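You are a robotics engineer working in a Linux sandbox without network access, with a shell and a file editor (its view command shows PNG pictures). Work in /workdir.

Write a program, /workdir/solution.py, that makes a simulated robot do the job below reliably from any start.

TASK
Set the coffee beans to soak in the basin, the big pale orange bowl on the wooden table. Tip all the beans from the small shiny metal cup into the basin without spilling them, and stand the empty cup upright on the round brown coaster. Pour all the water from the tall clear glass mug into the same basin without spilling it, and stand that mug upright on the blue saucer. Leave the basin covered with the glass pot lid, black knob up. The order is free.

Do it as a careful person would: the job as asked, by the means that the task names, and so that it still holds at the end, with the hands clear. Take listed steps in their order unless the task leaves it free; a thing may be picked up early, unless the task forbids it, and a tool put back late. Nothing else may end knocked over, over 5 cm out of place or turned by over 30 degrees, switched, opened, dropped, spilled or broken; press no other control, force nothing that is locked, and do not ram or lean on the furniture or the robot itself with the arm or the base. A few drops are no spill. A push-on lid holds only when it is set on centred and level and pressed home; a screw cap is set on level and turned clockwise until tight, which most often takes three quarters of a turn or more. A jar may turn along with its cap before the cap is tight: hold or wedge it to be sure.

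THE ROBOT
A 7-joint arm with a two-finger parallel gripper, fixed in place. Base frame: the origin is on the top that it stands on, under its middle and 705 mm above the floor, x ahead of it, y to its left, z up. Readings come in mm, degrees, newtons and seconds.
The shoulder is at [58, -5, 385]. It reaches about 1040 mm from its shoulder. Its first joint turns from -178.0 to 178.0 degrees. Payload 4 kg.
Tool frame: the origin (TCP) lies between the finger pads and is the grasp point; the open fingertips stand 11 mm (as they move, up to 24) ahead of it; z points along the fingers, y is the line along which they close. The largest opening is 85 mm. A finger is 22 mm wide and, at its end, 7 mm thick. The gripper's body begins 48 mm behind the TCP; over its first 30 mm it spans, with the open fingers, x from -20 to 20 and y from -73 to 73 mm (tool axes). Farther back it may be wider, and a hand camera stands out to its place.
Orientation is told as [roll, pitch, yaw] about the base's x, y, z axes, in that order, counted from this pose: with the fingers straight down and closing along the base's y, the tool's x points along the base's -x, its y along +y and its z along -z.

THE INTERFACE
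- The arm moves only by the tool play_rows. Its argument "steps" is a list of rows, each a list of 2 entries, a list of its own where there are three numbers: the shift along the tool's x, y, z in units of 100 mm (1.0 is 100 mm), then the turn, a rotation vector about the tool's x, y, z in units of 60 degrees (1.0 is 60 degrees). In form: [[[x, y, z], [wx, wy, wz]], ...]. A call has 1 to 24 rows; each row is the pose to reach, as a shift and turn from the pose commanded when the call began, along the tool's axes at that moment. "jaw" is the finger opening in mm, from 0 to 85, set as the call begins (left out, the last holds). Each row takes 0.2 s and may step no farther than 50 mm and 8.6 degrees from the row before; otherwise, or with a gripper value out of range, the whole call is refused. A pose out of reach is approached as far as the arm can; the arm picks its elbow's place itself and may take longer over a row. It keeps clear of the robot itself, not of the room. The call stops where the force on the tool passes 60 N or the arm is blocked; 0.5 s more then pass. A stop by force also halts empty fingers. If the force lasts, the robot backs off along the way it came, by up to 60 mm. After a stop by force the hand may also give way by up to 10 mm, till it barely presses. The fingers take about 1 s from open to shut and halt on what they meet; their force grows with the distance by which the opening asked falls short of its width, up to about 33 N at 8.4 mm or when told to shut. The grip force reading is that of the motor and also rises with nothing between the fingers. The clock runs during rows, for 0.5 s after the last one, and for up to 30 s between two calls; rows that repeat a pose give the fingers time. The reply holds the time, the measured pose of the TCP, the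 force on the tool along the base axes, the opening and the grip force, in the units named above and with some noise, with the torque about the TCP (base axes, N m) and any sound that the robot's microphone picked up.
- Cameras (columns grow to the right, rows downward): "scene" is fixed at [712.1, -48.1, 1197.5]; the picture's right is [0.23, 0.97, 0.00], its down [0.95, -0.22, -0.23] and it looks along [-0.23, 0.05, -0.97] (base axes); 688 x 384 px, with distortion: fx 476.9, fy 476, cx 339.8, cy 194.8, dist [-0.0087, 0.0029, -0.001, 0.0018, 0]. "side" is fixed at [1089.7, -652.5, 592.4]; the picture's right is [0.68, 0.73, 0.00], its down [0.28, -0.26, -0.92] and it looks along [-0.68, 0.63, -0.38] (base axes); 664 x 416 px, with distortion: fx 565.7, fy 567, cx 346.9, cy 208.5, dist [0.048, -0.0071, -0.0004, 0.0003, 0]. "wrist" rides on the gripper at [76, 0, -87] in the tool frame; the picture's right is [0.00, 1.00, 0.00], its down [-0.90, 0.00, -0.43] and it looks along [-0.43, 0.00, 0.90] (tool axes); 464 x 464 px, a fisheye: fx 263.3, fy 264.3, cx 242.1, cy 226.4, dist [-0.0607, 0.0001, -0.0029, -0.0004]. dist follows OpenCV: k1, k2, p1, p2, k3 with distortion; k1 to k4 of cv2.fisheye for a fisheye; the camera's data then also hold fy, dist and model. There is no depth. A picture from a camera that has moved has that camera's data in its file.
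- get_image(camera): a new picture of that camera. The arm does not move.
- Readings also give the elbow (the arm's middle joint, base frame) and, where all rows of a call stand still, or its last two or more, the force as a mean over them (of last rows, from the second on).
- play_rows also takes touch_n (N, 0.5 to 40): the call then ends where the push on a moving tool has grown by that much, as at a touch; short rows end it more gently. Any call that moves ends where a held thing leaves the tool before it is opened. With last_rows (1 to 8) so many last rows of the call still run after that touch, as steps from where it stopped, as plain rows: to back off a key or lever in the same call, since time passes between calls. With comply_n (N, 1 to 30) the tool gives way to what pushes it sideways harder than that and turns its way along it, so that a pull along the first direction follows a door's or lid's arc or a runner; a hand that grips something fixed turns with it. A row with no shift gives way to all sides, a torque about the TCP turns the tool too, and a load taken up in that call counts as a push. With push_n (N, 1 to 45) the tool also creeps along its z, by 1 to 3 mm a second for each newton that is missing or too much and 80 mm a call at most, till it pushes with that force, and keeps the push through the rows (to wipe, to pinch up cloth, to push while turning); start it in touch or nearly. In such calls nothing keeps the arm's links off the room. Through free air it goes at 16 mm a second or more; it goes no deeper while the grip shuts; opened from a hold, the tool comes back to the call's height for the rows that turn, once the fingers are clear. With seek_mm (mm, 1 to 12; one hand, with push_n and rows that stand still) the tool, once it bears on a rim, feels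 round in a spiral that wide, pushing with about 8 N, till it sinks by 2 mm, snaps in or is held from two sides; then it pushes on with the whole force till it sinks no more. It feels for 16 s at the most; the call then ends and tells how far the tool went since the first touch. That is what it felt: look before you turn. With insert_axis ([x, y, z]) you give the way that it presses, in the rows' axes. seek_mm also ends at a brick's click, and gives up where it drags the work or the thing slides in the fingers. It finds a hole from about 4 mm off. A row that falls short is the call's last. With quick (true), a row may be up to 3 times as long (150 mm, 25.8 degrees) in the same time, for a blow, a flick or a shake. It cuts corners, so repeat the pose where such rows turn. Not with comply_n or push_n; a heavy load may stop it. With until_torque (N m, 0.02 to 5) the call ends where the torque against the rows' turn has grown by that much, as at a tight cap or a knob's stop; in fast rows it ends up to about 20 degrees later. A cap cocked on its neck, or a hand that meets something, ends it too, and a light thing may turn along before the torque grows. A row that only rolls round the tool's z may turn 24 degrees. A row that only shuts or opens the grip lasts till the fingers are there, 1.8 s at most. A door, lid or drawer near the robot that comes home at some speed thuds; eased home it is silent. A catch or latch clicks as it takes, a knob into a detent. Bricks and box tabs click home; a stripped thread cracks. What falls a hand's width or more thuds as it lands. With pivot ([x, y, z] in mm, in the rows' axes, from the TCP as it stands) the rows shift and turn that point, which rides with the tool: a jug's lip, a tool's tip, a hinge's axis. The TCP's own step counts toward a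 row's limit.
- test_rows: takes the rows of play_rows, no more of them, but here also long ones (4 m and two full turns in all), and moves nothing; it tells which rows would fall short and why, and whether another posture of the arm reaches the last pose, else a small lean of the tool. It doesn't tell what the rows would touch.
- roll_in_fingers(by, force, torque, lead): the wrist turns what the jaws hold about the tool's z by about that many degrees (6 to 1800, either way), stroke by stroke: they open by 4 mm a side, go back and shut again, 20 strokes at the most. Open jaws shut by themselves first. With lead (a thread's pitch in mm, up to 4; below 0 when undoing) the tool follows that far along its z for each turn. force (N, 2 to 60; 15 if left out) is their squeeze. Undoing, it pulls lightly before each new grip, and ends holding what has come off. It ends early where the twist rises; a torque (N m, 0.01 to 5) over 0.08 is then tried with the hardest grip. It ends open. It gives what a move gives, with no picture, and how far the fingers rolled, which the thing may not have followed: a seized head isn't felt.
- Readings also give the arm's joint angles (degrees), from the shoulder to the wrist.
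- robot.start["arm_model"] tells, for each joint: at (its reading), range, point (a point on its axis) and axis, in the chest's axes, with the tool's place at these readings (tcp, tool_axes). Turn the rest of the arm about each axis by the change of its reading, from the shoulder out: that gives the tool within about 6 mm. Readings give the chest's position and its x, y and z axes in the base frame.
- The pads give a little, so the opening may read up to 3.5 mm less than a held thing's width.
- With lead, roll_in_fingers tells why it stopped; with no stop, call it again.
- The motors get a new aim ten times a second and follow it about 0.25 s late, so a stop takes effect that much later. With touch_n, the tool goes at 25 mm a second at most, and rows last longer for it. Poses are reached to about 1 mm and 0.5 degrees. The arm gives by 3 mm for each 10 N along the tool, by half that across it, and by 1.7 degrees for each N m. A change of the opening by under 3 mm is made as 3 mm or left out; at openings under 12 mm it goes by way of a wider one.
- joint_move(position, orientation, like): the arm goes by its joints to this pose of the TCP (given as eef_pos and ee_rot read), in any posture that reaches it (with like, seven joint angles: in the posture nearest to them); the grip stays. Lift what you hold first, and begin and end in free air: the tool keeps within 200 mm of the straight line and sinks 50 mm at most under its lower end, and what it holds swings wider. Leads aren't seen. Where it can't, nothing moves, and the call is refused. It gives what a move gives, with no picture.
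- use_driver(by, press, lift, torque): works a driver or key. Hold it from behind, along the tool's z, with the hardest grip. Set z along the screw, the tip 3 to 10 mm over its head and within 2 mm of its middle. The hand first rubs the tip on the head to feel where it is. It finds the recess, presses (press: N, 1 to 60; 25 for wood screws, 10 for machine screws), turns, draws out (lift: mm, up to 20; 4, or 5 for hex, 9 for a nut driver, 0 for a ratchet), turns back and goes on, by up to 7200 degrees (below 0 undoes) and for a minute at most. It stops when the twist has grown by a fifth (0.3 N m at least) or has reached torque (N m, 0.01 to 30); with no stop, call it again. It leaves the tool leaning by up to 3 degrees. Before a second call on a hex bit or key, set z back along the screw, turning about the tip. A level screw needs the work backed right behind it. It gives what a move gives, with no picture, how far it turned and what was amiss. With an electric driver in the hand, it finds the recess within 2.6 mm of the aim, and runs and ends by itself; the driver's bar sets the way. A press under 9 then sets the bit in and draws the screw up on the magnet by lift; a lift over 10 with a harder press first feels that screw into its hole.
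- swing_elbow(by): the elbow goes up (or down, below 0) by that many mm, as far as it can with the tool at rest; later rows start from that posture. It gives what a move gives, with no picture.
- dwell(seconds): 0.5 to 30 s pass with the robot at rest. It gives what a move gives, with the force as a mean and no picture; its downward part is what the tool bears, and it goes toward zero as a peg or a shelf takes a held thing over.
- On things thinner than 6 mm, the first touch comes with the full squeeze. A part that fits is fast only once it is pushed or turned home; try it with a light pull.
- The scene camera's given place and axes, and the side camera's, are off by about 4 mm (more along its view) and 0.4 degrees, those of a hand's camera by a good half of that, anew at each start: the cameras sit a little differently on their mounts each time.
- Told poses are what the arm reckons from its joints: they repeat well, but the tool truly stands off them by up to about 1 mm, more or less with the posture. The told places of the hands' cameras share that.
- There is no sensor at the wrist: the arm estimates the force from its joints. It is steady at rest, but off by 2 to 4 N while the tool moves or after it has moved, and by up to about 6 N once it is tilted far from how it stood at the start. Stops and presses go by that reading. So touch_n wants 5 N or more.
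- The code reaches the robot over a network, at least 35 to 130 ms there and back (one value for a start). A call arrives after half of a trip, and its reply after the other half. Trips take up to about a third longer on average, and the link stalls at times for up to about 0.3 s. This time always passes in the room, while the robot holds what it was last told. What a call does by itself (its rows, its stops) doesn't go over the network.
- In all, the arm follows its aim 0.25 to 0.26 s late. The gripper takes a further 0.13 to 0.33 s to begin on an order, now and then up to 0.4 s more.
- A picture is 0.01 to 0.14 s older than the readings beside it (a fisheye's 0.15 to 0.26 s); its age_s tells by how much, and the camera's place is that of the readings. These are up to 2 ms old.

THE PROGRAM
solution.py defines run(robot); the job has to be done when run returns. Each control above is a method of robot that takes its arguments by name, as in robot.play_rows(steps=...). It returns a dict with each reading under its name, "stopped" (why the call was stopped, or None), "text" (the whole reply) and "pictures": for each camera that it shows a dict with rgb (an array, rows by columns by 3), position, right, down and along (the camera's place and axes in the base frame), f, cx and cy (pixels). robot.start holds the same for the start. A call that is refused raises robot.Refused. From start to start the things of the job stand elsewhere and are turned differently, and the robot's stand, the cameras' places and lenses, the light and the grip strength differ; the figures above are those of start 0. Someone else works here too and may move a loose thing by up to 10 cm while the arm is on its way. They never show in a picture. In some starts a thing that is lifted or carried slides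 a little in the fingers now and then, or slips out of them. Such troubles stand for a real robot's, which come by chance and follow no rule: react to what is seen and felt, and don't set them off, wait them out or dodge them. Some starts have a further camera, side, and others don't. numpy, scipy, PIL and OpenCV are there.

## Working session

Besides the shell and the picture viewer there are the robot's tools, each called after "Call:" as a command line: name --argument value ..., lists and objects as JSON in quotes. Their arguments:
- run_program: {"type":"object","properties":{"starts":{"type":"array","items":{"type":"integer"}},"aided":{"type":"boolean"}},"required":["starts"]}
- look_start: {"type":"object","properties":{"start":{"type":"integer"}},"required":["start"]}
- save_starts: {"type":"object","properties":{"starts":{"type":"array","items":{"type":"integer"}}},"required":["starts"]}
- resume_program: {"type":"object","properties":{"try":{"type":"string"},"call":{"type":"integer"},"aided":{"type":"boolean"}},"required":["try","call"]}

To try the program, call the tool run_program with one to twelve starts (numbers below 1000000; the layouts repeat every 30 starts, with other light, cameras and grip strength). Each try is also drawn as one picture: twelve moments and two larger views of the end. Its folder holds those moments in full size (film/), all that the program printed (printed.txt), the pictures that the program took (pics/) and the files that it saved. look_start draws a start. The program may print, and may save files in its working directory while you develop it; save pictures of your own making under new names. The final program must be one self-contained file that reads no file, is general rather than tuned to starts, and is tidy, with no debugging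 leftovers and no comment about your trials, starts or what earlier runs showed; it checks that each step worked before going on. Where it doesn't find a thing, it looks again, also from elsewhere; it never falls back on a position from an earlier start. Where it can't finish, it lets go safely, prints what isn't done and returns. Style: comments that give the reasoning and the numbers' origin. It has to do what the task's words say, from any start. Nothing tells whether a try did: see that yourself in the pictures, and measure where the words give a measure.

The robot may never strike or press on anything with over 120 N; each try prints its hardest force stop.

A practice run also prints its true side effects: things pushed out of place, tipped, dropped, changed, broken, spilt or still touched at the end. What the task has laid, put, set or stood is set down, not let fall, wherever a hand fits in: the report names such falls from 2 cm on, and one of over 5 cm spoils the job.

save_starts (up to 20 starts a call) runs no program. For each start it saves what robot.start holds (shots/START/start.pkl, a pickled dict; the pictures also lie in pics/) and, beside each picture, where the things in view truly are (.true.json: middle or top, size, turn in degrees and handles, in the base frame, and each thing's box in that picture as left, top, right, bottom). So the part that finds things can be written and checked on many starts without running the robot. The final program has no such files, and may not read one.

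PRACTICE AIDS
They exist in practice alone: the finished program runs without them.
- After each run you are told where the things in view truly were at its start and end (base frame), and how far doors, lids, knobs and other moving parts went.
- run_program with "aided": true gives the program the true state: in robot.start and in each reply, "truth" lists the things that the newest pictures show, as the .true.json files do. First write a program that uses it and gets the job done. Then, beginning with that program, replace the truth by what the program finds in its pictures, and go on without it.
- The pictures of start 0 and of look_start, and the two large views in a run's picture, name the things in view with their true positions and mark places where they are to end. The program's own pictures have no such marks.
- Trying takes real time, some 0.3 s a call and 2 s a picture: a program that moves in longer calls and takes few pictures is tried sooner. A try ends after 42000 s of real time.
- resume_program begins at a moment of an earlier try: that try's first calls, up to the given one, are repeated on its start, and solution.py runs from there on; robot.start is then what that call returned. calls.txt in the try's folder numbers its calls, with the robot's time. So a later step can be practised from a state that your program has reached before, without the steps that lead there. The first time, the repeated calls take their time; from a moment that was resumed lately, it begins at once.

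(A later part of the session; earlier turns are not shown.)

```bash
cd /workdir; cat src/40_vision.py src/45_things.py
```

```text
# ----------------------------------------------------------------------------------------------
# Seeing. Everything in the job is round and of known size, so a picture is redrawn as a map of a
# level plane, where a thing's outline at that height is a true circle, and searched for circles.
# ----------------------------------------------------------------------------------------------

def ball_points(balls):
    """Points on the surfaces of balls (x, y, z, radius): array[ball, point, 3]."""
    ways = np.array([w for w in itertools.product((-1, 0, 1), repeat=3) if any(w)], float)
    ways /= np.linalg.norm(ways, axis=1, keepdims=True)
    balls = np.asarray(balls, float)
    return balls[:, None, :3] + balls[:, None, 3:] * ways


def box_points(x, y, z):
    return np.array(list(itertools.product(*(np.linspace(*span, 5) for span in (x, y, z)))))


def cylinder_points(xy, radius, heights):
    return np.vstack([at_height(xy, z) + radius * heading(np.arange(0, 360, 10)) for z in heights])


def gripper_parts(gap):
    """Convex parts of the gripper as the wrist camera sees it, as points in the tool frame."""
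    half = gap / 2
    ahead = 13 * np.sqrt(max(1 - (gap / 85) ** 2, 0))  # closing fingers also move forward
    parts = [box_points((-20, 20), (-24, 24), (-100, -59))]
    pad = box_points((-12, 12), (half - 1, half + 12), (-28 + ahead, 14 + ahead))
    knuckle = box_points((-19, 19), (half - 1, half + 28), (-52 + ahead, -37 + ahead))
    root = box_points((-19, 19), (6, 70), (-95, -84))
    for mirror in ([1, 1, 1], [1, -1, 1]):
        parts += [pad * mirror, np.vstack([knuckle, root]) * mirror]
    return parts


def logarithm(rgb):
    """In logarithms, brightness and colour cast are mere offsets; 25 tames the dark's noise."""
    return np.log(rgb.astype(np.float32) + 25)


def edges(log, faint):
    """Direction of the edge at each pixel as a doubled angle, in full from `faint` on.

    Doubling makes light and dark edges alike, as a glass rim is both by turns.
    """
    smooth = cv2.GaussianBlur(log, (0, 0), 0.7)
    gx, gy = (cv2.Sobel(smooth, -1, *order) / 8 for order in ((1, 0), (0, 1)))
    # Differences in hue count double: wood grain is mostly one of brightness.
    gx, gy = (2 * g - g.mean(-1, keepdims=True) for g in (gx, gy))
    xx, yy, xy = (cv2.GaussianBlur((a * b).mean(-1), (0, 0), 0.7)
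                  for a, b in ((gx, gx), (gy, gy), (gx, gy)))
    power = xx + yy + faint**2
    return (xx - yy) / power, 2 * xy / power


class Picture:
    def __init__(self, data, shift=(0, 0, 0)):
        self.rgb, self.lens = np.ascontiguousarray(data["rgb"], np.uint8), data
        self.position = np.array(data["position"], float) + shift
        self.axes = np.array([data["right"], data["down"], data["along"]], float)
        self.fisheye = data.get("model") == "fisheye"
        self.clear = np.ones(self.rgb.shape[:2], np.uint8)  # 0 where something hides the table
        if self.fisheye:  # its corners are black beyond about 250 pixels from the middle
            v, u = np.indices(self.clear.shape)
            self.clear[np.hypot(u - data["cx"], v - data["cy"]) > 0.95 * data["f"]] = 0

    def project(self, points):
        """Pixels of points in the base frame; far outside the picture if behind the camera."""
        q = (np.asarray(points, float) - self.position) @ self.axes.T
        lens, d = self.lens, np.r_[self.lens.get("dist", []), np.zeros(5)]
        if self.fisheye:
            r = np.hypot(q[..., 0], q[..., 1]) + 1e-9
            theta = np.minimum(np.arctan2(r, q[..., 2]), 1.3)
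            t = theta**2
            scale = theta * (1 + t * (d[0] + t * (d[1] + t * (d[2] + t * d[3])))) / r
            x, y = q[..., 0] * scale, q[..., 1] * scale
        else:
            x, y = (q[..., i] / np.maximum(q[..., 2], 1) for i in (0, 1))
            r2 = np.minimum(x * x + y * y, 3)
            scale = 1 + r2 * (d[0] + r2 * (d[1] + r2 * d[4]))
            tx, ty = np.clip(x, -2, 2), np.clip(y, -2, 2)
            x = x * scale + 2 * d[2] * tx * ty + d[3] * (r2 + 2 * tx * tx)
            y = y * scale + 2 * d[3] * tx * ty + d[2] * (r2 + 2 * ty * ty)
        pixels = [lens["f"] * x + lens["cx"], lens.get("fy", lens["f"]) * y + lens["cy"]]
        return np.clip(np.stack(pixels, -1), -2e4, 2e4).astype(np.float32)

    def hide(self, parts):
        """Leave out what these convex parts, each given by points, cover in the picture."""
        for points in parts:
            hull = cv2.convexHull(self.project(points).round().astype(np.int32))
            cv2.fillConvexPoly(self.clear, hull, 0)

    def sample(self, points):
        """Colours at an array[rows, columns, 3] of points, and whether each is in clear view."""
        uv = self.project(points)
        colours = cv2.remap(self.rgb, uv, None, cv2.INTER_CUBIC, borderMode=cv2.BORDER_REPLICATE)
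        return colours, cv2.remap(self.clear, uv, None, cv2.INTER_NEAREST) > 0

    def grain(self, point):
        """Size of a pixel at this point, in mm."""
        return np.linalg.norm(point - self.position) / self.lens["f"]


class Map:
    """A square of the level plane at height z, with `cell` mm to a pixel."""

    def __init__(self, picture, middle, half, z, cell):
        n = int(np.ceil(half / cell))
        self.cell, self.origin = cell, np.asarray(middle[:2], float) - n * cell
        y, x = np.indices((2 * n + 1, 2 * n + 1)) * cell
        self.xy = self.origin + np.stack([x, y], -1)
        rgb, clear = picture.sample(np.dstack([self.xy, np.full(x.shape, z)]))
        self.clear = ndimage.binary_erosion(clear, iterations=2).astype(np.float32)
        self.log = logarithm(rgb)
        red, green, blue = np.moveaxis(self.log, -1, 0)
        self.light, self.blue = self.log.mean(-1), blue - red
        self.green = green - (red + blue) / 2

    def read(self, values, xy):
        pixels = ((xy - self.origin) / self.cell).astype(np.float32)
        return cv2.remap(values, pixels, None, cv2.INTER_LINEAR)

    def correlate(self, values, kernel):
        return cv2.filter2D(values * self.clear, -1, kernel.astype(np.float32),
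                            borderType=cv2.BORDER_CONSTANT)

    def polar(self, radius):
        n = int(radius / self.cell) + 4
        y, x = (np.indices((2 * n + 1, 2 * n + 1)) - n) * self.cell
        return np.hypot(x, y), np.arctan2(y, x)

    def mean(self, values, inner, outer):
        """Mean of the values over a band round each pixel."""
        r, _ = self.polar(outer)
        band = (r >= inner) & (r <= outer)
        return self.correlate(values, band) / np.maximum(self.correlate(np.float32(1), band), 1)

    def circle(self, radius, width, faint=0.015):
        """How well a circle round each pixel runs along edges (up to 1), and how much is in view.

        Straight grain adds as much as it takes away round a circle, so bare wood scores about 0.
        """
        r, angle = self.polar(radius + 2 * width)
        ring = np.exp(-0.5 * ((r - radius) / max(width, 0.6 * self.cell)) ** 2)
        ring /= ring.sum()
        c, s = edges(self.log, faint)
        seen = self.correlate(np.float32(1), ring)
        total = self.correlate(c, ring * np.cos(2 * angle)) + self.correlate(s, ring * np.sin(2 * angle))
        return total / np.maximum(seen, 0.5), seen

    def peaks(self, score, count, apart=40):
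        """The highest peaks as (score, xy), each placed between pixels by a parabola."""
        score, found = score.copy(), []
        for _ in range(count):
            row, col = np.unravel_index(score[1:-1, 1:-1].argmax(), np.subtract(score.shape, 2))
            patch = score[row:row + 3, col:col + 3]
            shift = [np.clip((c - a) / max(4 * b - 2 * a - 2 * c, 1e-9), -0.5, 0.5)
                     for a, b, c in (patch[1], patch[:, 1])]
            xy = self.xy[row + 1, col + 1] + self.cell * np.array(shift)
            found.append((float(patch[1, 1]), xy))
            score[np.linalg.norm(self.xy - xy, axis=-1) < apart] = -1
        return found


def ramp(value, none, full):
    """0 at `none`, 1 at `full`, linear between."""
    return np.clip((value - none) / (full - none), 0, 1)


# Each thing's clearest circle: its radius, and its height over the thing's foot.
OUTLINE = {"basin": (93, 85), "cup": (30.5, 70), "coaster": (47.5, 5),
           "mug": (37.5, 149), "saucer": (74, 15), "lid": (18.5, 52)}


class Search:
    """Where a thing may stand in one picture: a score from 0 to 1 for each place on a map.

    The colour limits lie well outside the spread of the things' colours, in logarithms, over
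    pictures in many lights: bluishness (blue over red) is about -0.7 for the table's wood, -0.5
    for basin and coaster, -0.1 for grey and +0.4 for the saucer.
    """

    def __init__(self, picture, middle, half, whole=False):
        self.picture, self.middle, self.half = picture, middle, half
        self.cell = 2 if picture.fisheye else 3  # about a pixel
        # Short arcs fit by chance somewhere on a whole table, so there most of a circle must show.
        self.in_view = (0.3, 0.85) if whole else (0.2, 0.4)

    def map(self, z):
        return Map(self.picture, self.middle, self.half, self.middle[2] + z, self.cell)

    def outline(self, radius, z):
        """A map, the circle score on it, and brightness and bluishness inside and round the circle."""
        m = self.map(z)
        score, seen = m.circle(radius, 1.2)
        inside = [m.mean(v, 0, 0.85 * radius) for v in (m.light, m.blue)]
        around = [m.mean(v, radius + 6, radius + 22) for v in (m.light, m.blue)]
        return m, np.maximum(score, 0) * ramp(seen, *self.in_view), inside, around

    def cup(self):
        """With beans in it, it is black inside, and stands out against wood."""
        m, score, (light, _), (light_around, blue_around) = self.outline(29, 70)
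        return m, score * ramp(light_around - light, 0.6, 1.0) * ramp(blue_around, -0.1, -0.25)

    def empty_cup(self):
        m, score, (_, blue), (_, blue_around) = self.outline(*OUTLINE["cup"])
        return m, score * ramp(blue - blue_around, 0.0, 0.15)

    def coaster(self):
        """Evenly brown, darker and less yellow than the table."""
        radius = OUTLINE["coaster"][0]
        m, score, (light, blue), (light_around, _) = self.outline(*OUTLINE["coaster"])
        spread = np.sqrt(np.maximum(m.mean(m.light**2, 0, 0.85 * radius) - light**2, 0))
        green = m.mean(m.green, 0, 0.85 * radius) - m.mean(m.green, radius + 6, radius + 22)
        return m, (score * ramp(light_around - light, -0.1, 0.02) * ramp(blue, -0.2, -0.35)
                   * ramp(spread, 0.13, 0.07) * ramp(green, -0.005, -0.025))

    def saucer(self):
        m, score, (light, blue), (_, blue_around) = self.outline(*OUTLINE["saucer"])
        return m, (score * ramp(blue, 0, 0.12) * ramp(blue - blue_around, 0.1, 0.3)
                   * ramp(light, 4.2, 4.6))

    def basin(self):
        """Its wall is orange, and less yellow than the table."""
        m, score, _, _ = self.outline(*OUTLINE["basin"])
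        return m, (score * ramp(m.mean(m.blue, 70, 86), -0.1, -0.22)
                   * ramp(m.mean(m.green, 70, 86), 0.01, -0.01))

    def lid(self):
        """A black knob with the steel rim round it."""
        m, score, (light, _), (light_around, _) = self.outline(*OUTLINE["lid"])
        rim = np.maximum(self.map(4).circle(106, 2)[0], 0)
        rim = ndimage.maximum_filter(rim, 1 + 2 * int(4 / self.cell))
        return m, np.sqrt(score * rim) * ramp(light_around - light, 0.2, 0.5)

    def empty_mug(self):
        m = self.map(OUTLINE["mug"][1])
        rim, seen = m.circle(OUTLINE["mug"][0], 1.2, faint=0.01)
        return m, np.maximum(rim, 0) * ramp(seen, *self.in_view)

    def water(self):
        """The water in the mug shows as a grey disc 40 to 65 mm up."""
        best = 0
        for z in (42, 51, 60):
            m, score, (light, blue), (light_around, blue_around) = self.outline(35, z)
            grey = ramp(blue - blue_around, 0.0, 0.08) * ramp(light_around - light, 0.6, 0.4)
            grey *= ramp(blue, 0.1, 0) * ramp(blue_around, -0.15, -0.3)
            best = np.maximum(best, score * grey)
        return m, best

    def mug(self):
        """The glass rim with the water under it."""
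        m, rim = self.empty_mug()
        return m, np.sqrt(rim * ndimage.maximum_filter(self.water()[1], 1 + 2 * int(2 / self.cell)))


def refine(picture, name, place):
    """The thing's place from its outline alone, on a map as fine as the picture."""
    radius, z = OUTLINE[name]
    cell = max(0.8 * picture.grain(place + z * UP), 0.6)
    m = Map(picture, place, radius + 16, place[2] + z, cell)
    score = np.where(distance(m.xy, place) < 7, m.circle(radius, 1.2, faint=0.03)[0], -1)
    return at_height(m.peaks(score, 1)[0][1], place[2])


def handle_direction(picture, place, expected=None):
    """Azimuth of the mug's handle, seen from above.

    Its top is a strip 9 mm wide, paler and bluer than the ground, in a dark outline that ends in
    a round tip about 69 mm out. Floor planks beyond the table's edge share one or two of these
    marks, so all are summed: the handle comes to about 1.7, the best plank to about 0.6.
    """
    m = Map(picture, place, 112, place[2] + HANDLE_TOP - 7, 0.7)
    angles = np.arange(-180, 180, 2.0)
    cosine, sine = edges(m.log, 0.01)
    light, blue = cv2.GaussianBlur(m.light, (0, 0), 0.6), cv2.GaussianBlur(m.blue, (0, 0), 1)

    def read(values, out, aside):
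        """Values[point, angle] at points given outward along and aside of each direction."""
        out, aside = (np.reshape(a, (-1, 1, 1)) for a in (out, aside))
        return m.read(values, (place + out * heading(angles) + aside * heading(angles + 90))[..., :2])

    def edge(out, aside, normal):
        a = np.radians(2 * (angles + np.reshape(normal, (-1, 1))))
        fit = read(cosine, out, aside) * np.cos(a) + read(sine, out, aside) * np.sin(a)
        return (fit * read(m.clear, out, aside)).mean(0)

    def dark_line(out, aside, normal):
        x, y, _ = 2.4 * heading(normal).T
        beside = (read(light, out + x, aside + y) + read(light, out - x, aside - y)) / 2
        return (np.tanh((beside - read(light, out, aside)) / 0.03) * read(m.clear, out, aside)).mean(0)

    strip, beyond, arc = np.arange(48, 65), np.arange(78, 100), np.arange(-75, 76, 15)
    x, y, _ = 4.7 * heading(arc).T
    ground = np.maximum(read(blue, strip, 9), read(blue, strip, -9))
    score = (np.min([edge(strip, side, 90) for side in (4, -4)], 0)
             + np.min([dark_line(strip, side, 90) for side in (4.7, -4.7)], 0) / 2
             + np.max([edge(r + x, y, arc) + dark_line(r + x, y, arc) for r in (62.5, 64.5, 66.5)], 0) / 2
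             + np.tanh((read(blue, strip, 0) - ground) / 0.08).mean(0) / 3
             - sum(edge(strip, 13 * side, 90) + edge(beyond, 4 * side, 90) for side in (1, -1)) / 8)
    if expected is not None:  # an earlier view settles a close call
        score += 0.4 * (np.abs(wrap(angles - expected)) < 9)
    return float(angles[score.argmax()])


# The circles (radius, weight) of a vessel's rim from close by. No edge runs just beside the mug's
# rim, which tells it from the streaks in the glass.
RIM = {"cup": ((29.7, 0.5), (31.7, 0.5)), "mug": ((36, 0.5), (39, 0.5), (32, -0.35), (43, -0.35))}


def fit_rim(picture, hand, grip, aside):
    """Where a held vessel's rim is, against where the grip has it: tool x, y, z and the swivel.

    The pads leave it free to slide in their plane and to swivel about the line between them.
    That is searched on a coarse grid, `aside` mm to either side, and then twice more finely.
    """
    nominal = np.r_[grip.in_tool(SIZE[grip.name][1] * UP), grip.dip]
    field, best = np.dstack(edges(logarithm(picture.rgb), 0.012)), nominal[None]
    for spans, steps, blur, keep in (((27, aside, 16, 21), (1.5, 2, 2, 3), 2.5, 8),
                                     ((1.5, 1.5, 1.5, 2.4), (0.75, 1.5, 0.75, 1.2), 1.2, 3),
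                                     ((0.8, 0.6, 0.8, 1), (0.4, 0.6, 0.4, 0.5), 1, 1)):
        smooth = cv2.GaussianBlur(field, (0, 0), blur)
        grid = itertools.product(*(np.arange(-a, a + b / 2, b) for a, b in zip(spans, steps)))
        poses = (best[:, None] + np.array(list(grid))).reshape(-1, 4)
        axes = hand_axes(0, poses[:, 3])
        seen = ramp(((CAMERA - poses[:, :3]) * axes[:, 2]).sum(1), 5, 20)  # edge on, any line fits
        score = np.zeros(len(poses))
        for part in np.array_split(np.arange(len(poses)), 1 + len(poses) // 10000):
            for radius, weight in RIM[grip.name]:
                ring = poses[part, None, :3] + radius * heading(np.arange(0, 360, 4)) @ axes[part]
                uv = picture.project(hand.p[0] + ring @ hand.R[0].T)
                along = np.roll(uv, -1, 1) - np.roll(uv, 1, 1)
                normal = 2 * np.arctan2(along[..., 0], -along[..., 1])
                cosine, sine = np.moveaxis(cv2.remap(smooth, uv, None, cv2.INTER_LINEAR), -1, 0)
                score[part] += weight * np.average(cosine * np.cos(normal) + sine * np.sin(normal),
                                                   1, np.linalg.norm(along, axis=-1))
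        score = score * seen - 0.002 * np.abs(poses[:, 3] - grip.dip)  # a close call goes to no swivel
        best = poses[np.argsort(-score)[:keep]]
    return best[0] - nominal


def beans_left(picture, hand, grip):
    """Whether the held cup has something black in it; bare, it is nearly as light as the room."""
    mouth = [cylinder_points((0, 0), radius, [SIZE["cup"][1]]) for radius in range(2, 26, 2)]
    inside = logarithm(picture.sample(hand.p[0] + grip.in_tool(mouth) @ hand.R[0].T)[0]).mean(-1)
    return (inside < np.median(logarithm(picture.rgb)) - 1.1).mean() > 0.03
```

```bash
cd /workdir; cat src/50_survey.py dev/harness.py
```

```text
# ----------------------------------------------------------------------------------------------
# Knowing where things are. The fixed camera finds them to within about 25 mm; before anything is
# touched or poured into, the wrist camera measures its place to within about 4.
# ----------------------------------------------------------------------------------------------

LIKELY, SURE = 0.4, 0.7  # search scores: worth a closer look, and beyond doubt
NEARBY = 125  # a thing is first sought this far round its last place, as it may be moved by 100
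REACH = 1040
SLACK = 30  # a plan holds for a thing that proves to stand up to this far from where it was thought


class Survey:
    def __init__(self, robot):
        self.robot = robot
        self.where = {}  # name -> the middle of the thing's foot
        self.planner = Planner(Kinematics(robot.start), self.where)
        self.arm = Arm(robot, self.planner)
        self.base = at_height(self.planner.kin.shoulder, 0)
        self.missing = set(SIZE)  # to be sought all over the table
        self.unsure = set()  # to be confirmed from high above before the hand goes low
        self.rough = set()  # placed by the scene camera alone
        self.refuted = []  # (name, place) where a look from above found nothing
        self.handle = None  # azimuth of the mug's handle
        self.held = None  # the Grip on what is in the hand
        self.emptied = set()
        # Corrections to the cameras' told places, in the base frame and in the tool frame.
        self.scene_shift, self.wrist_shift = np.zeros(3), np.zeros(3)

    def wrist_picture(self):
        arm, data = self.arm, self.robot.get_image(camera="wrist")["pictures"]["wrist"]
        picture = Picture(data, arm.R @ self.wrist_shift)
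        parts = gripper_parts(arm.gap)
        if self.held and self.held.name == "cup":
            parts.append(self.held.in_tool(cylinder_points((0, 0), 35, (0, 72))))
        picture.hide(arm.p + part @ arm.R.T for part in parts)
        return picture

    def scene_picture(self):
        picture = Picture(self.robot.get_image(camera="scene")["pictures"]["scene"], self.scene_shift)
        tcp, tool, joints, _ = (a[0] for a in self.planner.kin.forward(self.arm.q[None]))
        hand = ball_points(np.c_[place_balls(HAND, tcp, tool), HAND[:, 3] + 6])
        links = [at_height(joints[0], PLATE_TOP), *joints[[1, 3, 5]]]
        links = ball_points(np.c_[links, np.full(4, LINK_RADIUS + 7)])
        picture.hide([*hand, *(np.vstack(links[i:i + 2]) for i in range(3)),
                      cylinder_points(POSTS[0], 36, (PLATE_TOP, 1000))])
        return picture

    def standing(self):
        """The things that are known to stand on the table or on one another."""
        return sorted(self.where.keys() - self.missing - {self.held and self.held.name})

    def search(self, name, picture, middle, reach=NEARBY, mark=None):
        """The best match within reach of a place, as (score, place)."""
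        search = Search(picture, middle, reach + SIZE[name][0] + 22, whole=reach > NEARBY)
        m, score = getattr(search, mark or ("empty_" + name if name in self.emptied else name))()
        score[(distance(m.xy, middle) > reach) | (distance(m.xy, self.base) > REACH)] = 0
        for other in self.standing():
            place = self.where[other]
            if other not in (name, TARGET.get(name)) and not (TARGET.get(other) == name and place[2]):
                score[distance(m.xy, place) < SIZE[name][0] + SIZE[other][0] - 30] = 0
        if name in self.missing:
            for place in (place for other, place in self.refuted if other == name):
                score[distance(m.xy, place) < 40] *= 0.5
        best, xy = m.peaks(score, 1)[0]
        return best, at_height(xy, middle[2])

    def locate(self, name, picture):
        """Measure a thing's place in a wrist picture; tells whether the thing is there."""
        score, place = self.search(name, picture, self.where[name])
        near = distance(place, self.where[name]) < SLACK
        if score < (0.6 if name == "mug" else LIKELY if near else SURE):  # wood can pass for glass
            return False
        place = refine(picture, name, place)
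        if name == "cup" and name in self.rough and near and not self.scene_shift.any():
            # The scene camera's error is much the same all over the table, and the cup shows best.
            self.scene_shift = place - self.where[name]
            for other in self.rough:
                self.where[other] = self.where[other] + self.scene_shift
        self.where[name] = place
        self.rough.discard(name)
        return True

    def lost(self, name):
        self.missing.add(name)
        return Setback(f"the {name} is not where it was")

    def moved(self, name):
        if name == "mug":  # its handle may point another way now
            self.unsure.add(name)
        return Setback(f"the {name} has been moved")

    def notice_moves(self, picture):
        """Follow what the scene camera plainly shows elsewhere; the empty mug is too faint."""
        for name in self.standing():
            if name != "mug" or name not in self.emptied:
                score, place = self.search(name, picture, self.where[name])
                if score > (0.5 if name == "mug" else SURE) and distance(place, self.where[name]) > 40:
                    self.where[name] = place
                    self.rough.add(name)
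                    self.unsure.add(name)

    def seek_missing(self, picture, middle, reach, least_score):
        """The plainest things come first, as they rule out places for the others."""
        for name in ("saucer", "lid", "cup", "basin", "coaster", "mug"):
            if name in self.missing:
                score, place = self.search(name, picture, middle, reach)
                if name in self.where and self.where[name][2] > 0:  # it may still be on its target
                    score, place = max((score, place), self.search(name, picture, self.where[name]),
                                       key=lambda match: match[0])
                if score > least_score * (0.62 if name == "mug" else 1):  # glass shows faintly
                    self.where[name] = place
                    self.missing.discard(name)
                    if not picture.fisheye:
                        self.rough.add(name)
                    if name == "mug" or score < SURE:
                        self.unsure.add(name)

    def views(self):
        """Ever more laborious looks, as the arguments of seek_missing."""
        arm, pictures = self.arm, [self.scene_picture()]
        self.notice_moves(pictures[0])
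        yield pictures[0], self.base, REACH, SURE
        for angle in (45, -90):  # the arm may hide a thing, so it swings aside, high over all
            arm.rise(CLUTTER_TOP + 100)
            turns = turn(UP, np.linspace(0, angle, 10))
            way = Path(self.base + turns @ (arm.p - self.base), turns @ arm.R)
            load = ([self.held.name], self.held.balls()) if self.held else ()
            if np.isfinite(self.planner.follow(arm.q, way, *load)[1][0]):
                arm.go(way)
                pictures.append(self.scene_picture())
                yield pictures[-1], self.base, REACH, SURE
        for picture in 2 * pictures:
            yield picture, self.base, REACH, LIKELY
        table = azimuth(np.mean([pictures[0].position, *self.where.values()], 0) - self.base)
        for angle, reach in itertools.product((0, 35, 70, -35, -70), (380, 720)):
            spot = self.base + reach * heading(table + angle)
            if not self.held and self.hover(spot):
                yield self.wrist_picture(), spot, 300, SURE

    def survey(self, needed):
        """Bring all places up to date, and go on looking till the needed things are found."""
        for view in self.views():
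            self.seek_missing(*view)
            if not self.held:
                for name in sorted(self.unsure & needed - self.missing):
                    self.inspect(name)
            if not self.missing & needed:
                return
        raise Setback("not found: " + ", ".join(sorted(self.missing)))

    def hover(self, place):
        """Put the wrist camera high over a place, if the arm can."""
        return any(self.arm.travel(posture) for _, posture in self.planner.overviews(place, self.arm.q))

    def inspect(self, name):
        """Confirm or refute a thing from high above, and see which way the mug's handle points."""
        for _ in range(2):
            place = self.where[name]
            if not self.hover(place):
                break
            picture = self.wrist_picture()
            if not self.locate(name, picture):
                break
            if distance(place, self.where[name]) < 45:  # else the view is too slanting
                if name == "mug":
                    self.handle = handle_direction(picture, self.where[name], self.handle)
                self.unsure.discard(name)
                return
        self.unsure.discard(name)
        self.missing.add(name)
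        self.refuted.append((name, self.where[name]))


# ---- development harness (not part of the final program) ----
import json, time, sys, pickle
np.set_printoptions(precision=1, suppress=True, linewidth=200)
NM={'cup of coffee beans':'cup','popcorn bowl':'basin','cork coaster':'coaster','glass mug':'mug','saucer':'saucer','glass pot lid':'lid'}
class Proxy:
    def __init__(s, robot):
        s.r=robot; s.start=robot.start; s.Refused=robot.Refused; s.T={}; s.job=None; s.n=0; s.t=0; s.rel=None; s.pics=[]; s.take(robot.start,'start')
    def place(s,n):
        t=s.T[n]; c=np.array(t['centre'],float)
        if n=='mug': c=c-19.5*heading(t['yaw'])
        return at_height(c,t['foot_top_z'][0])
    def take(s,o,what):
        for t in o.get('truth') or []:
            n=NM.get(t['name'])
            if not n: continue
            old=s.T.get(n); s.T[n]=t
            held=s.job and s.job.held and s.job.held.name==n
            if old and not held and (np.abs(np.subtract(old['centre'],t['centre'])).max()>2 or abs(old['tilt']-t['tilt'])>1):
                print(f'    [{s.n}] TRUTH {n} moved during {what}',old['centre'],'->',t['centre'],'yaw',old['yaw'],t['yaw'],'tilt',t['tilt'])
    def __getattr__(s,k):
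        f=getattr(s.r,k)
        def g(**a):
            o=f(**a); s.n+=1; s.take(o,k); who=[sys._getframe(i).f_code.co_name for i in (1,2,3)]
            if 't' in o: s.t=o['t']
            if k=='get_image':
                j=s.job; s.pics.append(dict(n=s.n,cam=a['camera'],who=who,p=j.arm.p.tolist(),R=j.arm.R.tolist(),q=j.arm.q.tolist(),gap=j.arm.gap,held=j.held and [j.held.name,float(j.held.dip),float(j.held.height),j.held.handle,float(j.held.ahead)],emptied=sorted(j.emptied),shift=j.wrist_shift.tolist(),sshift=j.scene_shift.tolist(),truth=dict(s.T),seen=[NM[t['name']] for t in o.get('truth') or [] if t['name'] in NM],where={k:v.tolist() for k,v in j.where.items()},pos=list(map(float,o['pictures'][a['camera']]['position']))))
                json.dump(s.pics,open('log.json','w'))
            elif 'eef_pos' in o:
                x=''; j=s.job
                if j.held and j.held.name in s.T and any(NM.get(t['name'])==j.held.name for t in o.get('truth') or []):
                    R=Rotation.from_euler('xyz',o['ee_rot'],degrees=True).as_matrix()@FINGERS_DOWN; A=R@hand_axes(0,j.taken.dip).T
                    t=s.T[j.held.name]; rel=(np.array(t['centre'])-o['eef_pos'])@A
                    x=f" rel {rel} tilt {t['tilt']} / {np.degrees(np.arccos(A[2,2])):.0f}"
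                snd=o.get('sound') or o.get('sounds') or ''
                print(f"    [{s.n}] {o['t']:.1f} {k[:5]} {who[2] if who[1] in ('go','travel','joint_leg') else who[1]} {np.array(o['eef_pos'])} F{np.array(o['contact_force'])} gap {o['finger_gap']} {o['grip_force']}{x} {(o['stopped'] or '')[:90]} {snd}")
            return o
        return g
_init=Job.__init__
def _i(self,robot): _init(self,robot); robot.job=self
Job.__init__=_i
_search=Survey.search
def _s(self,name,picture,middle,reach=NEARBY,mark=None):
    sc,pl=_search(self,name,picture,middle,reach,mark); who=[sys._getframe(i).f_code.co_name for i in (1,2)]; P=self.robot
    if who[0]!='notice_moves' or distance(pl,middle)>25 and sc>.45:
        print(f'  search {name} {who[0]} {who[1]} score {sc:.2f} off {(pl-middle)[:2]}',('err %s'%(pl-P.place(name))[:2]) if name in P.T else pl[:2])
    return sc,pl
Survey.search=_s
_hd=handle_direction
def handle_direction(picture,place,expected=None):
    h=_hd(picture,place,expected); T=PROXY.T
    print('  handle',h,'expected',expected,'err %.0f'%wrap(h-T['mug']['yaw']) if 'mug' in T else ''); return h
_fr=fit_rim
def fit_rim(*a):
    r=_fr(*a); print('  fit',r,'dip %.0f height %.0f ahead %.0f'%(a[2].dip,a[2].height,a[2].ahead)); return r
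_g=Job.grasp
def _gg(self,options):
    print('  GRASP',[(round(float(o[0]),1),o[1].name,o[1].dip,o[1].height,o[1].handle,round(float(o[2])))+tuple(o[4:]) for o in options[:2]]); o=_g(self,options); print('  shifts',self.wrist_shift,self.scene_shift); return o
Job.grasp=_gg
_run=run
def run(robot):
    global PROXY
    PROXY=Proxy(robot); t=time.time(); _run(PROXY)
    print('END sim',PROXY.t,'calls',PROXY.n,'real',round(time.time()-t),'cpu',round(time.process_time()))
```

```bash
cd /workdir; cat runs/013_start56/printed.txt | cut -c1-220 | sed -n 1,140p
```

```text
  search saucer seek_missing survey score 0.98 off [  29.  -243.9] err [-13.1  -4.9]
  search lid seek_missing survey score 0.89 off [210.5  65.7] err [-12.6  -5.3]
  search cup seek_missing survey score 0.97 off [620.6 157.3] err [-11.5  -5.7]
  search basin seek_missing survey score 0.40 off [ 446.9 -136.4] err [-11.2  -1.4]
  search coaster seek_missing survey score 0.83 off [414.9 197.5] err [-13.2  -4.5]
  search mug seek_missing survey score 0.60 off [ 146.8 -462.9] err [-11.9  -6.6]
    [2] 5.6 joint <genexpr> [ 294.8 -463.1  336.4] F[0.1 0.7 1.1] gap 85.1 0.1  
  search mug locate inspect score 0.84 off [9.8 5.1] err [-2.  -1.5]
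  handle -56.0 expected None err -2
    [4] 9.5 play_ views [ 553.7 -161.3  336.8] F[-1.  -0.6 -1.3] gap 85.1 0.0  
  search basin seek_missing survey score 0.39 off [230.4 595.4] err [-227.7  730.4]
    [6] 13.6 play_ views [ 294.8 -461.8  335.4] F[-0.5 -0.7  1.7] gap 85.1 0.1  
    [7] 17.2 play_ views [-101.6 -494.5  337.3] F[-0.8  1.4 -0.5] gap 85.1 0.2  
  search basin seek_missing survey score 0.94 off [ 446.4 -138.1] err [-11.7  -3.1]
  GRASP [(5.6, 'cup', 35, 42, None, 75), (5.9, 'cup', 35, 42, None, -30)]
    [9] 29.1 joint travel [ 458.3 -399.4  331.3] F[-3.9  1.5 -0.6] gap 85.1 0.0  
    [10] 35.2 joint travel [677.  145.3 380.1] F[-1.5 -0.4 -2.8] gap 85.1 0.1  
    [11] 37.4 joint <genexpr> [678.  145.5 134.6] F[ 0.2 -2.4 -1.6] gap 85.1 0.0  
  search cup locate grasp score 0.98 off [8.3 7.1] err [-3.2  1.3]
    [13] 39.2 play_ grasp [669.9  96.6  90.5] F[-1.1 -1.  -1.9] gap 85.1 0.0  
  search cup check_still_there grasp score 0.98 off [0.1 1.2] err [-3.1  2.8]
    [15] 43.6 play_ grasp [688.6 165.   42.5] F[0.1 0.8 0. ] gap 85.1 0.1  
    [16] TRUTH cup moved during play_rows [692.0, 163.0, 35.0] -> [689.0, 164.0, 35.0] yaw -73.0 -72.0 tilt 0
    [16] 46.2 play_ grasp [688.8 164.4  42.6] F[-0.7  0.3 -1.1] gap 61.2 31.0  
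  fit [ 2.2 -2.9 -2.   0.1] dip 35 height 42 ahead 0
  shifts [-2.2  2.9  2. ] [8.3 7.2 0. ]
    [18] 49.5 play_ pick_up [688.6 165.   71.8] F[-1.3 -0.3 -4.7] gap 61.2 31.3 rel [ 0.1 -0.4 -7.8] tilt 0 / 0  
  fit [0.  0.  0.4 0. ] dip 35 height 42 ahead 0
    [21] 54.7 play_ pour [ 497.5 -184.7  161.9] F[-0.9  0.4 -2.8] gap 61.2 30.7 rel [-0.2 -0.5 -6.9] tilt 0 / 0  
    [22] 57.3 play_ confirm [ 495.5 -201.8  191.8] F[ 0.8 -1.7 -1.3] gap 61.2 30.5 rel [-0.4  0.1 -7.2] tilt 45 / 45  
  fit [-1.1  0.  -0.8  0.5] dip 35 height 42 ahead 0
  search basin locate confirm score 0.92 off [ 3.1 -1.8] err [-0.3  2.4]
    [24] 60.8 play_ confirm [ 497.1 -184.9  162.1] F[-1.7 -0.9 -2.6] gap 61.2 30.4 rel [-0.1  0.1 -7.1] tilt 0 / 0  
    [25] 64.7 play_ pour [ 500.7 -196.9  150.1] F[-0.5 -1.1 -0.5] gap 61.2 30.4 rel [-0.3  0.3 -6.7] tilt 50 / 50  
  fit [-1.1 -0.6 -0.5  0.5] dip 35 height 42 ahead 0
  search basin check_still_there pour score 0.93 off [-0.9 -0.1] err [-0.9  2. ]
    [27] 69.9 play_ pour [ 502.9 -190.5  139.7] F[-0.3 -1.  -1.9] gap 61.2 30.8 rel [-0.1 -0.1 -7.9] tilt 76 / 77  
    [28] 74.3 play_ pour [ 506.1 -176.9  137.6] F[-1.7 -1.1  1.2] gap 61.2 29.4 rel [ 1.3 -0.8 -7. ] tilt 103 / 103  
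    [29] 78.7 play_ pour [ 511.2 -157.5  177.1] F[-2.   0.8  1.1] gap 61.2 29.6 rel [ 0.7 -0.3 -6.8] tilt 129 / 130  
    [30] 80.8 dwell pour [ 511.2 -157.6  177. ] F[-2.2  0.6  1. ] gap 61.2 29.2 rel [ 0.5 -0.2 -6.8] tilt 129 / 130  
    [32] 86.4 play_ pour [ 503.3 -188.1  144.1] F[-2.5  0.7 -1.4] gap 59.9 27.2 rel [ 5.3 -0.3 -5.1] tilt 5 / 0  
    [34] 90.3 play_ carry_over [482.9 205.6 161. ] F[-1.9 -1.1 -1.5] gap 59.9 27.8 rel [ 5.3  0.3 -5. ] tilt 5 / 0  
    [35] 92.9 play_ confirm [522.4 135.7 192. ] F[ 0.6  0.5 -2. ] gap 59.9 26.6 rel [ 5.3  0.2 -4.6] tilt 40 / 45  
  fit [ 3.   0.  -0.8  4.9] dip 35 height 42 ahead 0
  search coaster locate confirm score 0.85 off [ 2.3 -1.2] err [-2.6  1.5]
    [37] 96.3 play_ confirm [483.2 205.4 160.1] F[-3.3 -1.1 -0.8] gap 59.9 26.7 rel [ 5.1 -0.4 -5.1] tilt 5 / 1  
    [38] 98.3 play_ come_down [486.2 202.6  78.1] F[-1.5 -0.1 -2.2] gap 59.9 27.1 rel [ 4.9 -0.3 -4.1] tilt 5 / 0  
  fit [3.8 0.  0.  5.5] dip 35 height 42 ahead 0
    [40] 100.5 play_ come_down [488.3 198.9  75.6] F[-0.8 -1.5  0.3] gap 59.9 26.8 rel [ 5.2 -0.  -5.1] tilt 1 / 6  
    [41] 104.5 play_ touch_down [489.4 198.9  46.2] F[-0.9  1.3 -0.2] gap 59.9 26.7 rel [ 5.2  0.  -4.7] tilt 0 / 6 stopped in row 17: the force on the tool changed by as much as was asked; the commanded po 
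    [42] 107.1 play_ let_go [488.6 199.1  46.1] F[ 0.2  0.5 -0.8] gap 85.1 0.0  
    [43] 109.4 play_ put_on_target [521.6 142.6 101.2] F[-1.6 -1.6 -1.7] gap 85.1 0.1  
  search coaster locate put_on_target score 0.90 off [-1.   1.4] err [-3.   2.4]
    [45] 111.4 play_ put_on_target [491.7 193.3 141.5] F[-1.2 -2.3 -0.7] gap 85.1 0.0  
  search cup locate put_on_target score 0.93 off [0.  0.8] err [0.  0.8]
  GRASP [(6.9, 'mug', 18, 76, 60.0, -116), (7.2, 'mug', 18, 92, 60.0, -116)]
    [48] 119.9 joint <genexpr> [ 654.4 -164.9  556.6] F[-1.8  2.   0.3] gap 85.1 0.0  
    [49] 123.5 joint <genexpr> [ 222.  -447.8  214.5] F[ 0.7 -1.2  2. ] gap 85.1 0.1  
  search mug locate grasp score 0.88 off [3.3 1.4] err [ 2. -1.]
  handle -56.0 expected -56.0 err -2
    [51] 126.0 play_ grasp [ 256.3 -384.4  102. ] F[-0.4 -1.7  1.6] gap 85.1 0.1  
  search mug check_still_there grasp score 0.75 off [-5.4 -9.2] err [-3.8 -9.6]
    [53] 130.5 play_ grasp [ 220.7 -456.7   76.3] F[-1.9  0.2  2.1] gap 85.1 0.0  
    [54] 133.1 play_ grasp [ 220.3 -456.    75.9] F[-4.7  1.5  2.5] gap 77.9 30.9  
  shifts [-2.2  2.9  2. ] [8.3 7.2 0. ]
    [55] 134.9 play_ pick_up [ 221.  -457.1  106.5] F[-1.9  0.2 -4.9] gap 77.9 31.1 rel [10.  15.9 -0.5] tilt 0 / 0  
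  fit [1.5 0.5 0.9 2.3] dip 18 height 76 ahead 0
    [58] 138.4 play_ pour [ 286.6 -424.3  196.8] F[-1.4 -1.1  1.1] gap 41.2 0.6 rel [  73.4  144.2 -430.5] tilt 129 / 0 stopped in row 6: the held thing left the tool; the commanded pose is now the measured one 
Setback: a move fell short (stopped in row 6: the held thing left the tool; the commanded pose is now the measured one).
    [59] 140.4 play_ recover [ 286.5 -424.2  196.9] F[-1.5 -1.5  2. ] gap 0.0 25.4 rel [ 515.8  616.2 -869.7] tilt 89 / 0  
    [60] 143.7 play_ recover [ 286.5 -424.2  196.8] F[-1.6 -1.5  2.1] gap 85.1 0.2  
    [61] 145.9 play_ recover [ 311.9 -362.4  218.8] F[-1.4 -0.2  4.7] gap 85.1 0.2  
    [62] 147.3 play_ rise [ 311.6 -362.6  260.1] F[-2.3 -0.5  1. ] gap 85.1 0.1  
    [64] 149.8 joint <genexpr> [ 335.4 -386.6  447. ] F[-1.9  0.6  2. ] gap 85.1 0.1  
    [65] 151.8 joint <genexpr> [ 331.8 -398.3  318.7] F[-2.3 -0.5  0.9] gap 85.1 0.2  
  search mug locate inspect score 0.33 off [ 89.7 -25.1] err [-264.7  687.4]
    [67] 153.3 play_ rise [ 331.7 -398.5  340.2] F[-2.   0.5 -2.1] gap 85.1 0.0  
    [68] 156.8 play_ views [532.6 -88.3 340.2] F[0.2 1.4 0.1] gap 85.1 0.1  
  search mug seek_missing survey score 0.44 off [585.5 671.7] err [   4.6 1808.4]
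    [70] 161.4 joint travel [707.8 248.3 299.6] F[-2.1  0.8 -0.8] gap 85.1 0.0  
    [71] 164.4 joint travel [634.5 665.5 314.4] F[-2.5 -0.7 -1.6] gap 85.1 0.1  
  search mug locate inspect score 0.71 off [45.6 44. ] err [  50.2 1852.4]
    [73] 165.8 joint <genexpr> [612.6 670.6 315.3] F[-1.6  1.  -1.5] gap 85.1 0.0  
  search mug locate inspect score 0.66 off [-4.3  3.6] err [  47.6 1857.1]
  handle -64.0 expected -56.0 err -75
  GRASP []
Setback: there is no way to grasp.
  GRASP []
Setback: there is no way to grasp.
  GRASP []
Setback: there is no way to grasp.
  GRASP []
Setback: there is no way to grasp.
  GRASP []
Setback: there is no way to grasp.
  search mug locate inspect score 0.65 off [-2.1 -1.8] err [  46.7 1852.8]
  handle -62.0 expected -64.0 err -73
  GRASP []
Setback: there is no way to grasp.
  GRASP []
Setback: there is no way to grasp.
  GRASP []
Setback: there is no way to grasp.
  GRASP []
Setback: there is no way to grasp.
  GRASP []
Setback: there is no way to grasp.
  GRASP []
Setback: there is no way to grasp.
  search mug locate inspect score 0.67 off [-1.8 -3.3] err [  47.7 1850.7]
  handle -70.0 expected -62.0 err -81
  GRASP []
Setback: there is no way to grasp.
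  GRASP []
Setback: there is no way to grasp.
  GRASP []
Setback: there is no way to grasp.
  GRASP []
Setback: there is no way to grasp.
  GRASP []
Setback: there is no way to grasp.
  GRASP []
Setback: there is no way to grasp.
  search mug locate inspect score 0.67 off [-3.6 -0.5] err [  46.5 1853.2]
  handle -78.0 expected -70.0 err -89
Not done: the mug has not been emptied into the basin.
Not done: the mug is not on the saucer.
Not done: the lid is not on the basin.
END sim 165.8 calls 96 real 651 cpu 28
```

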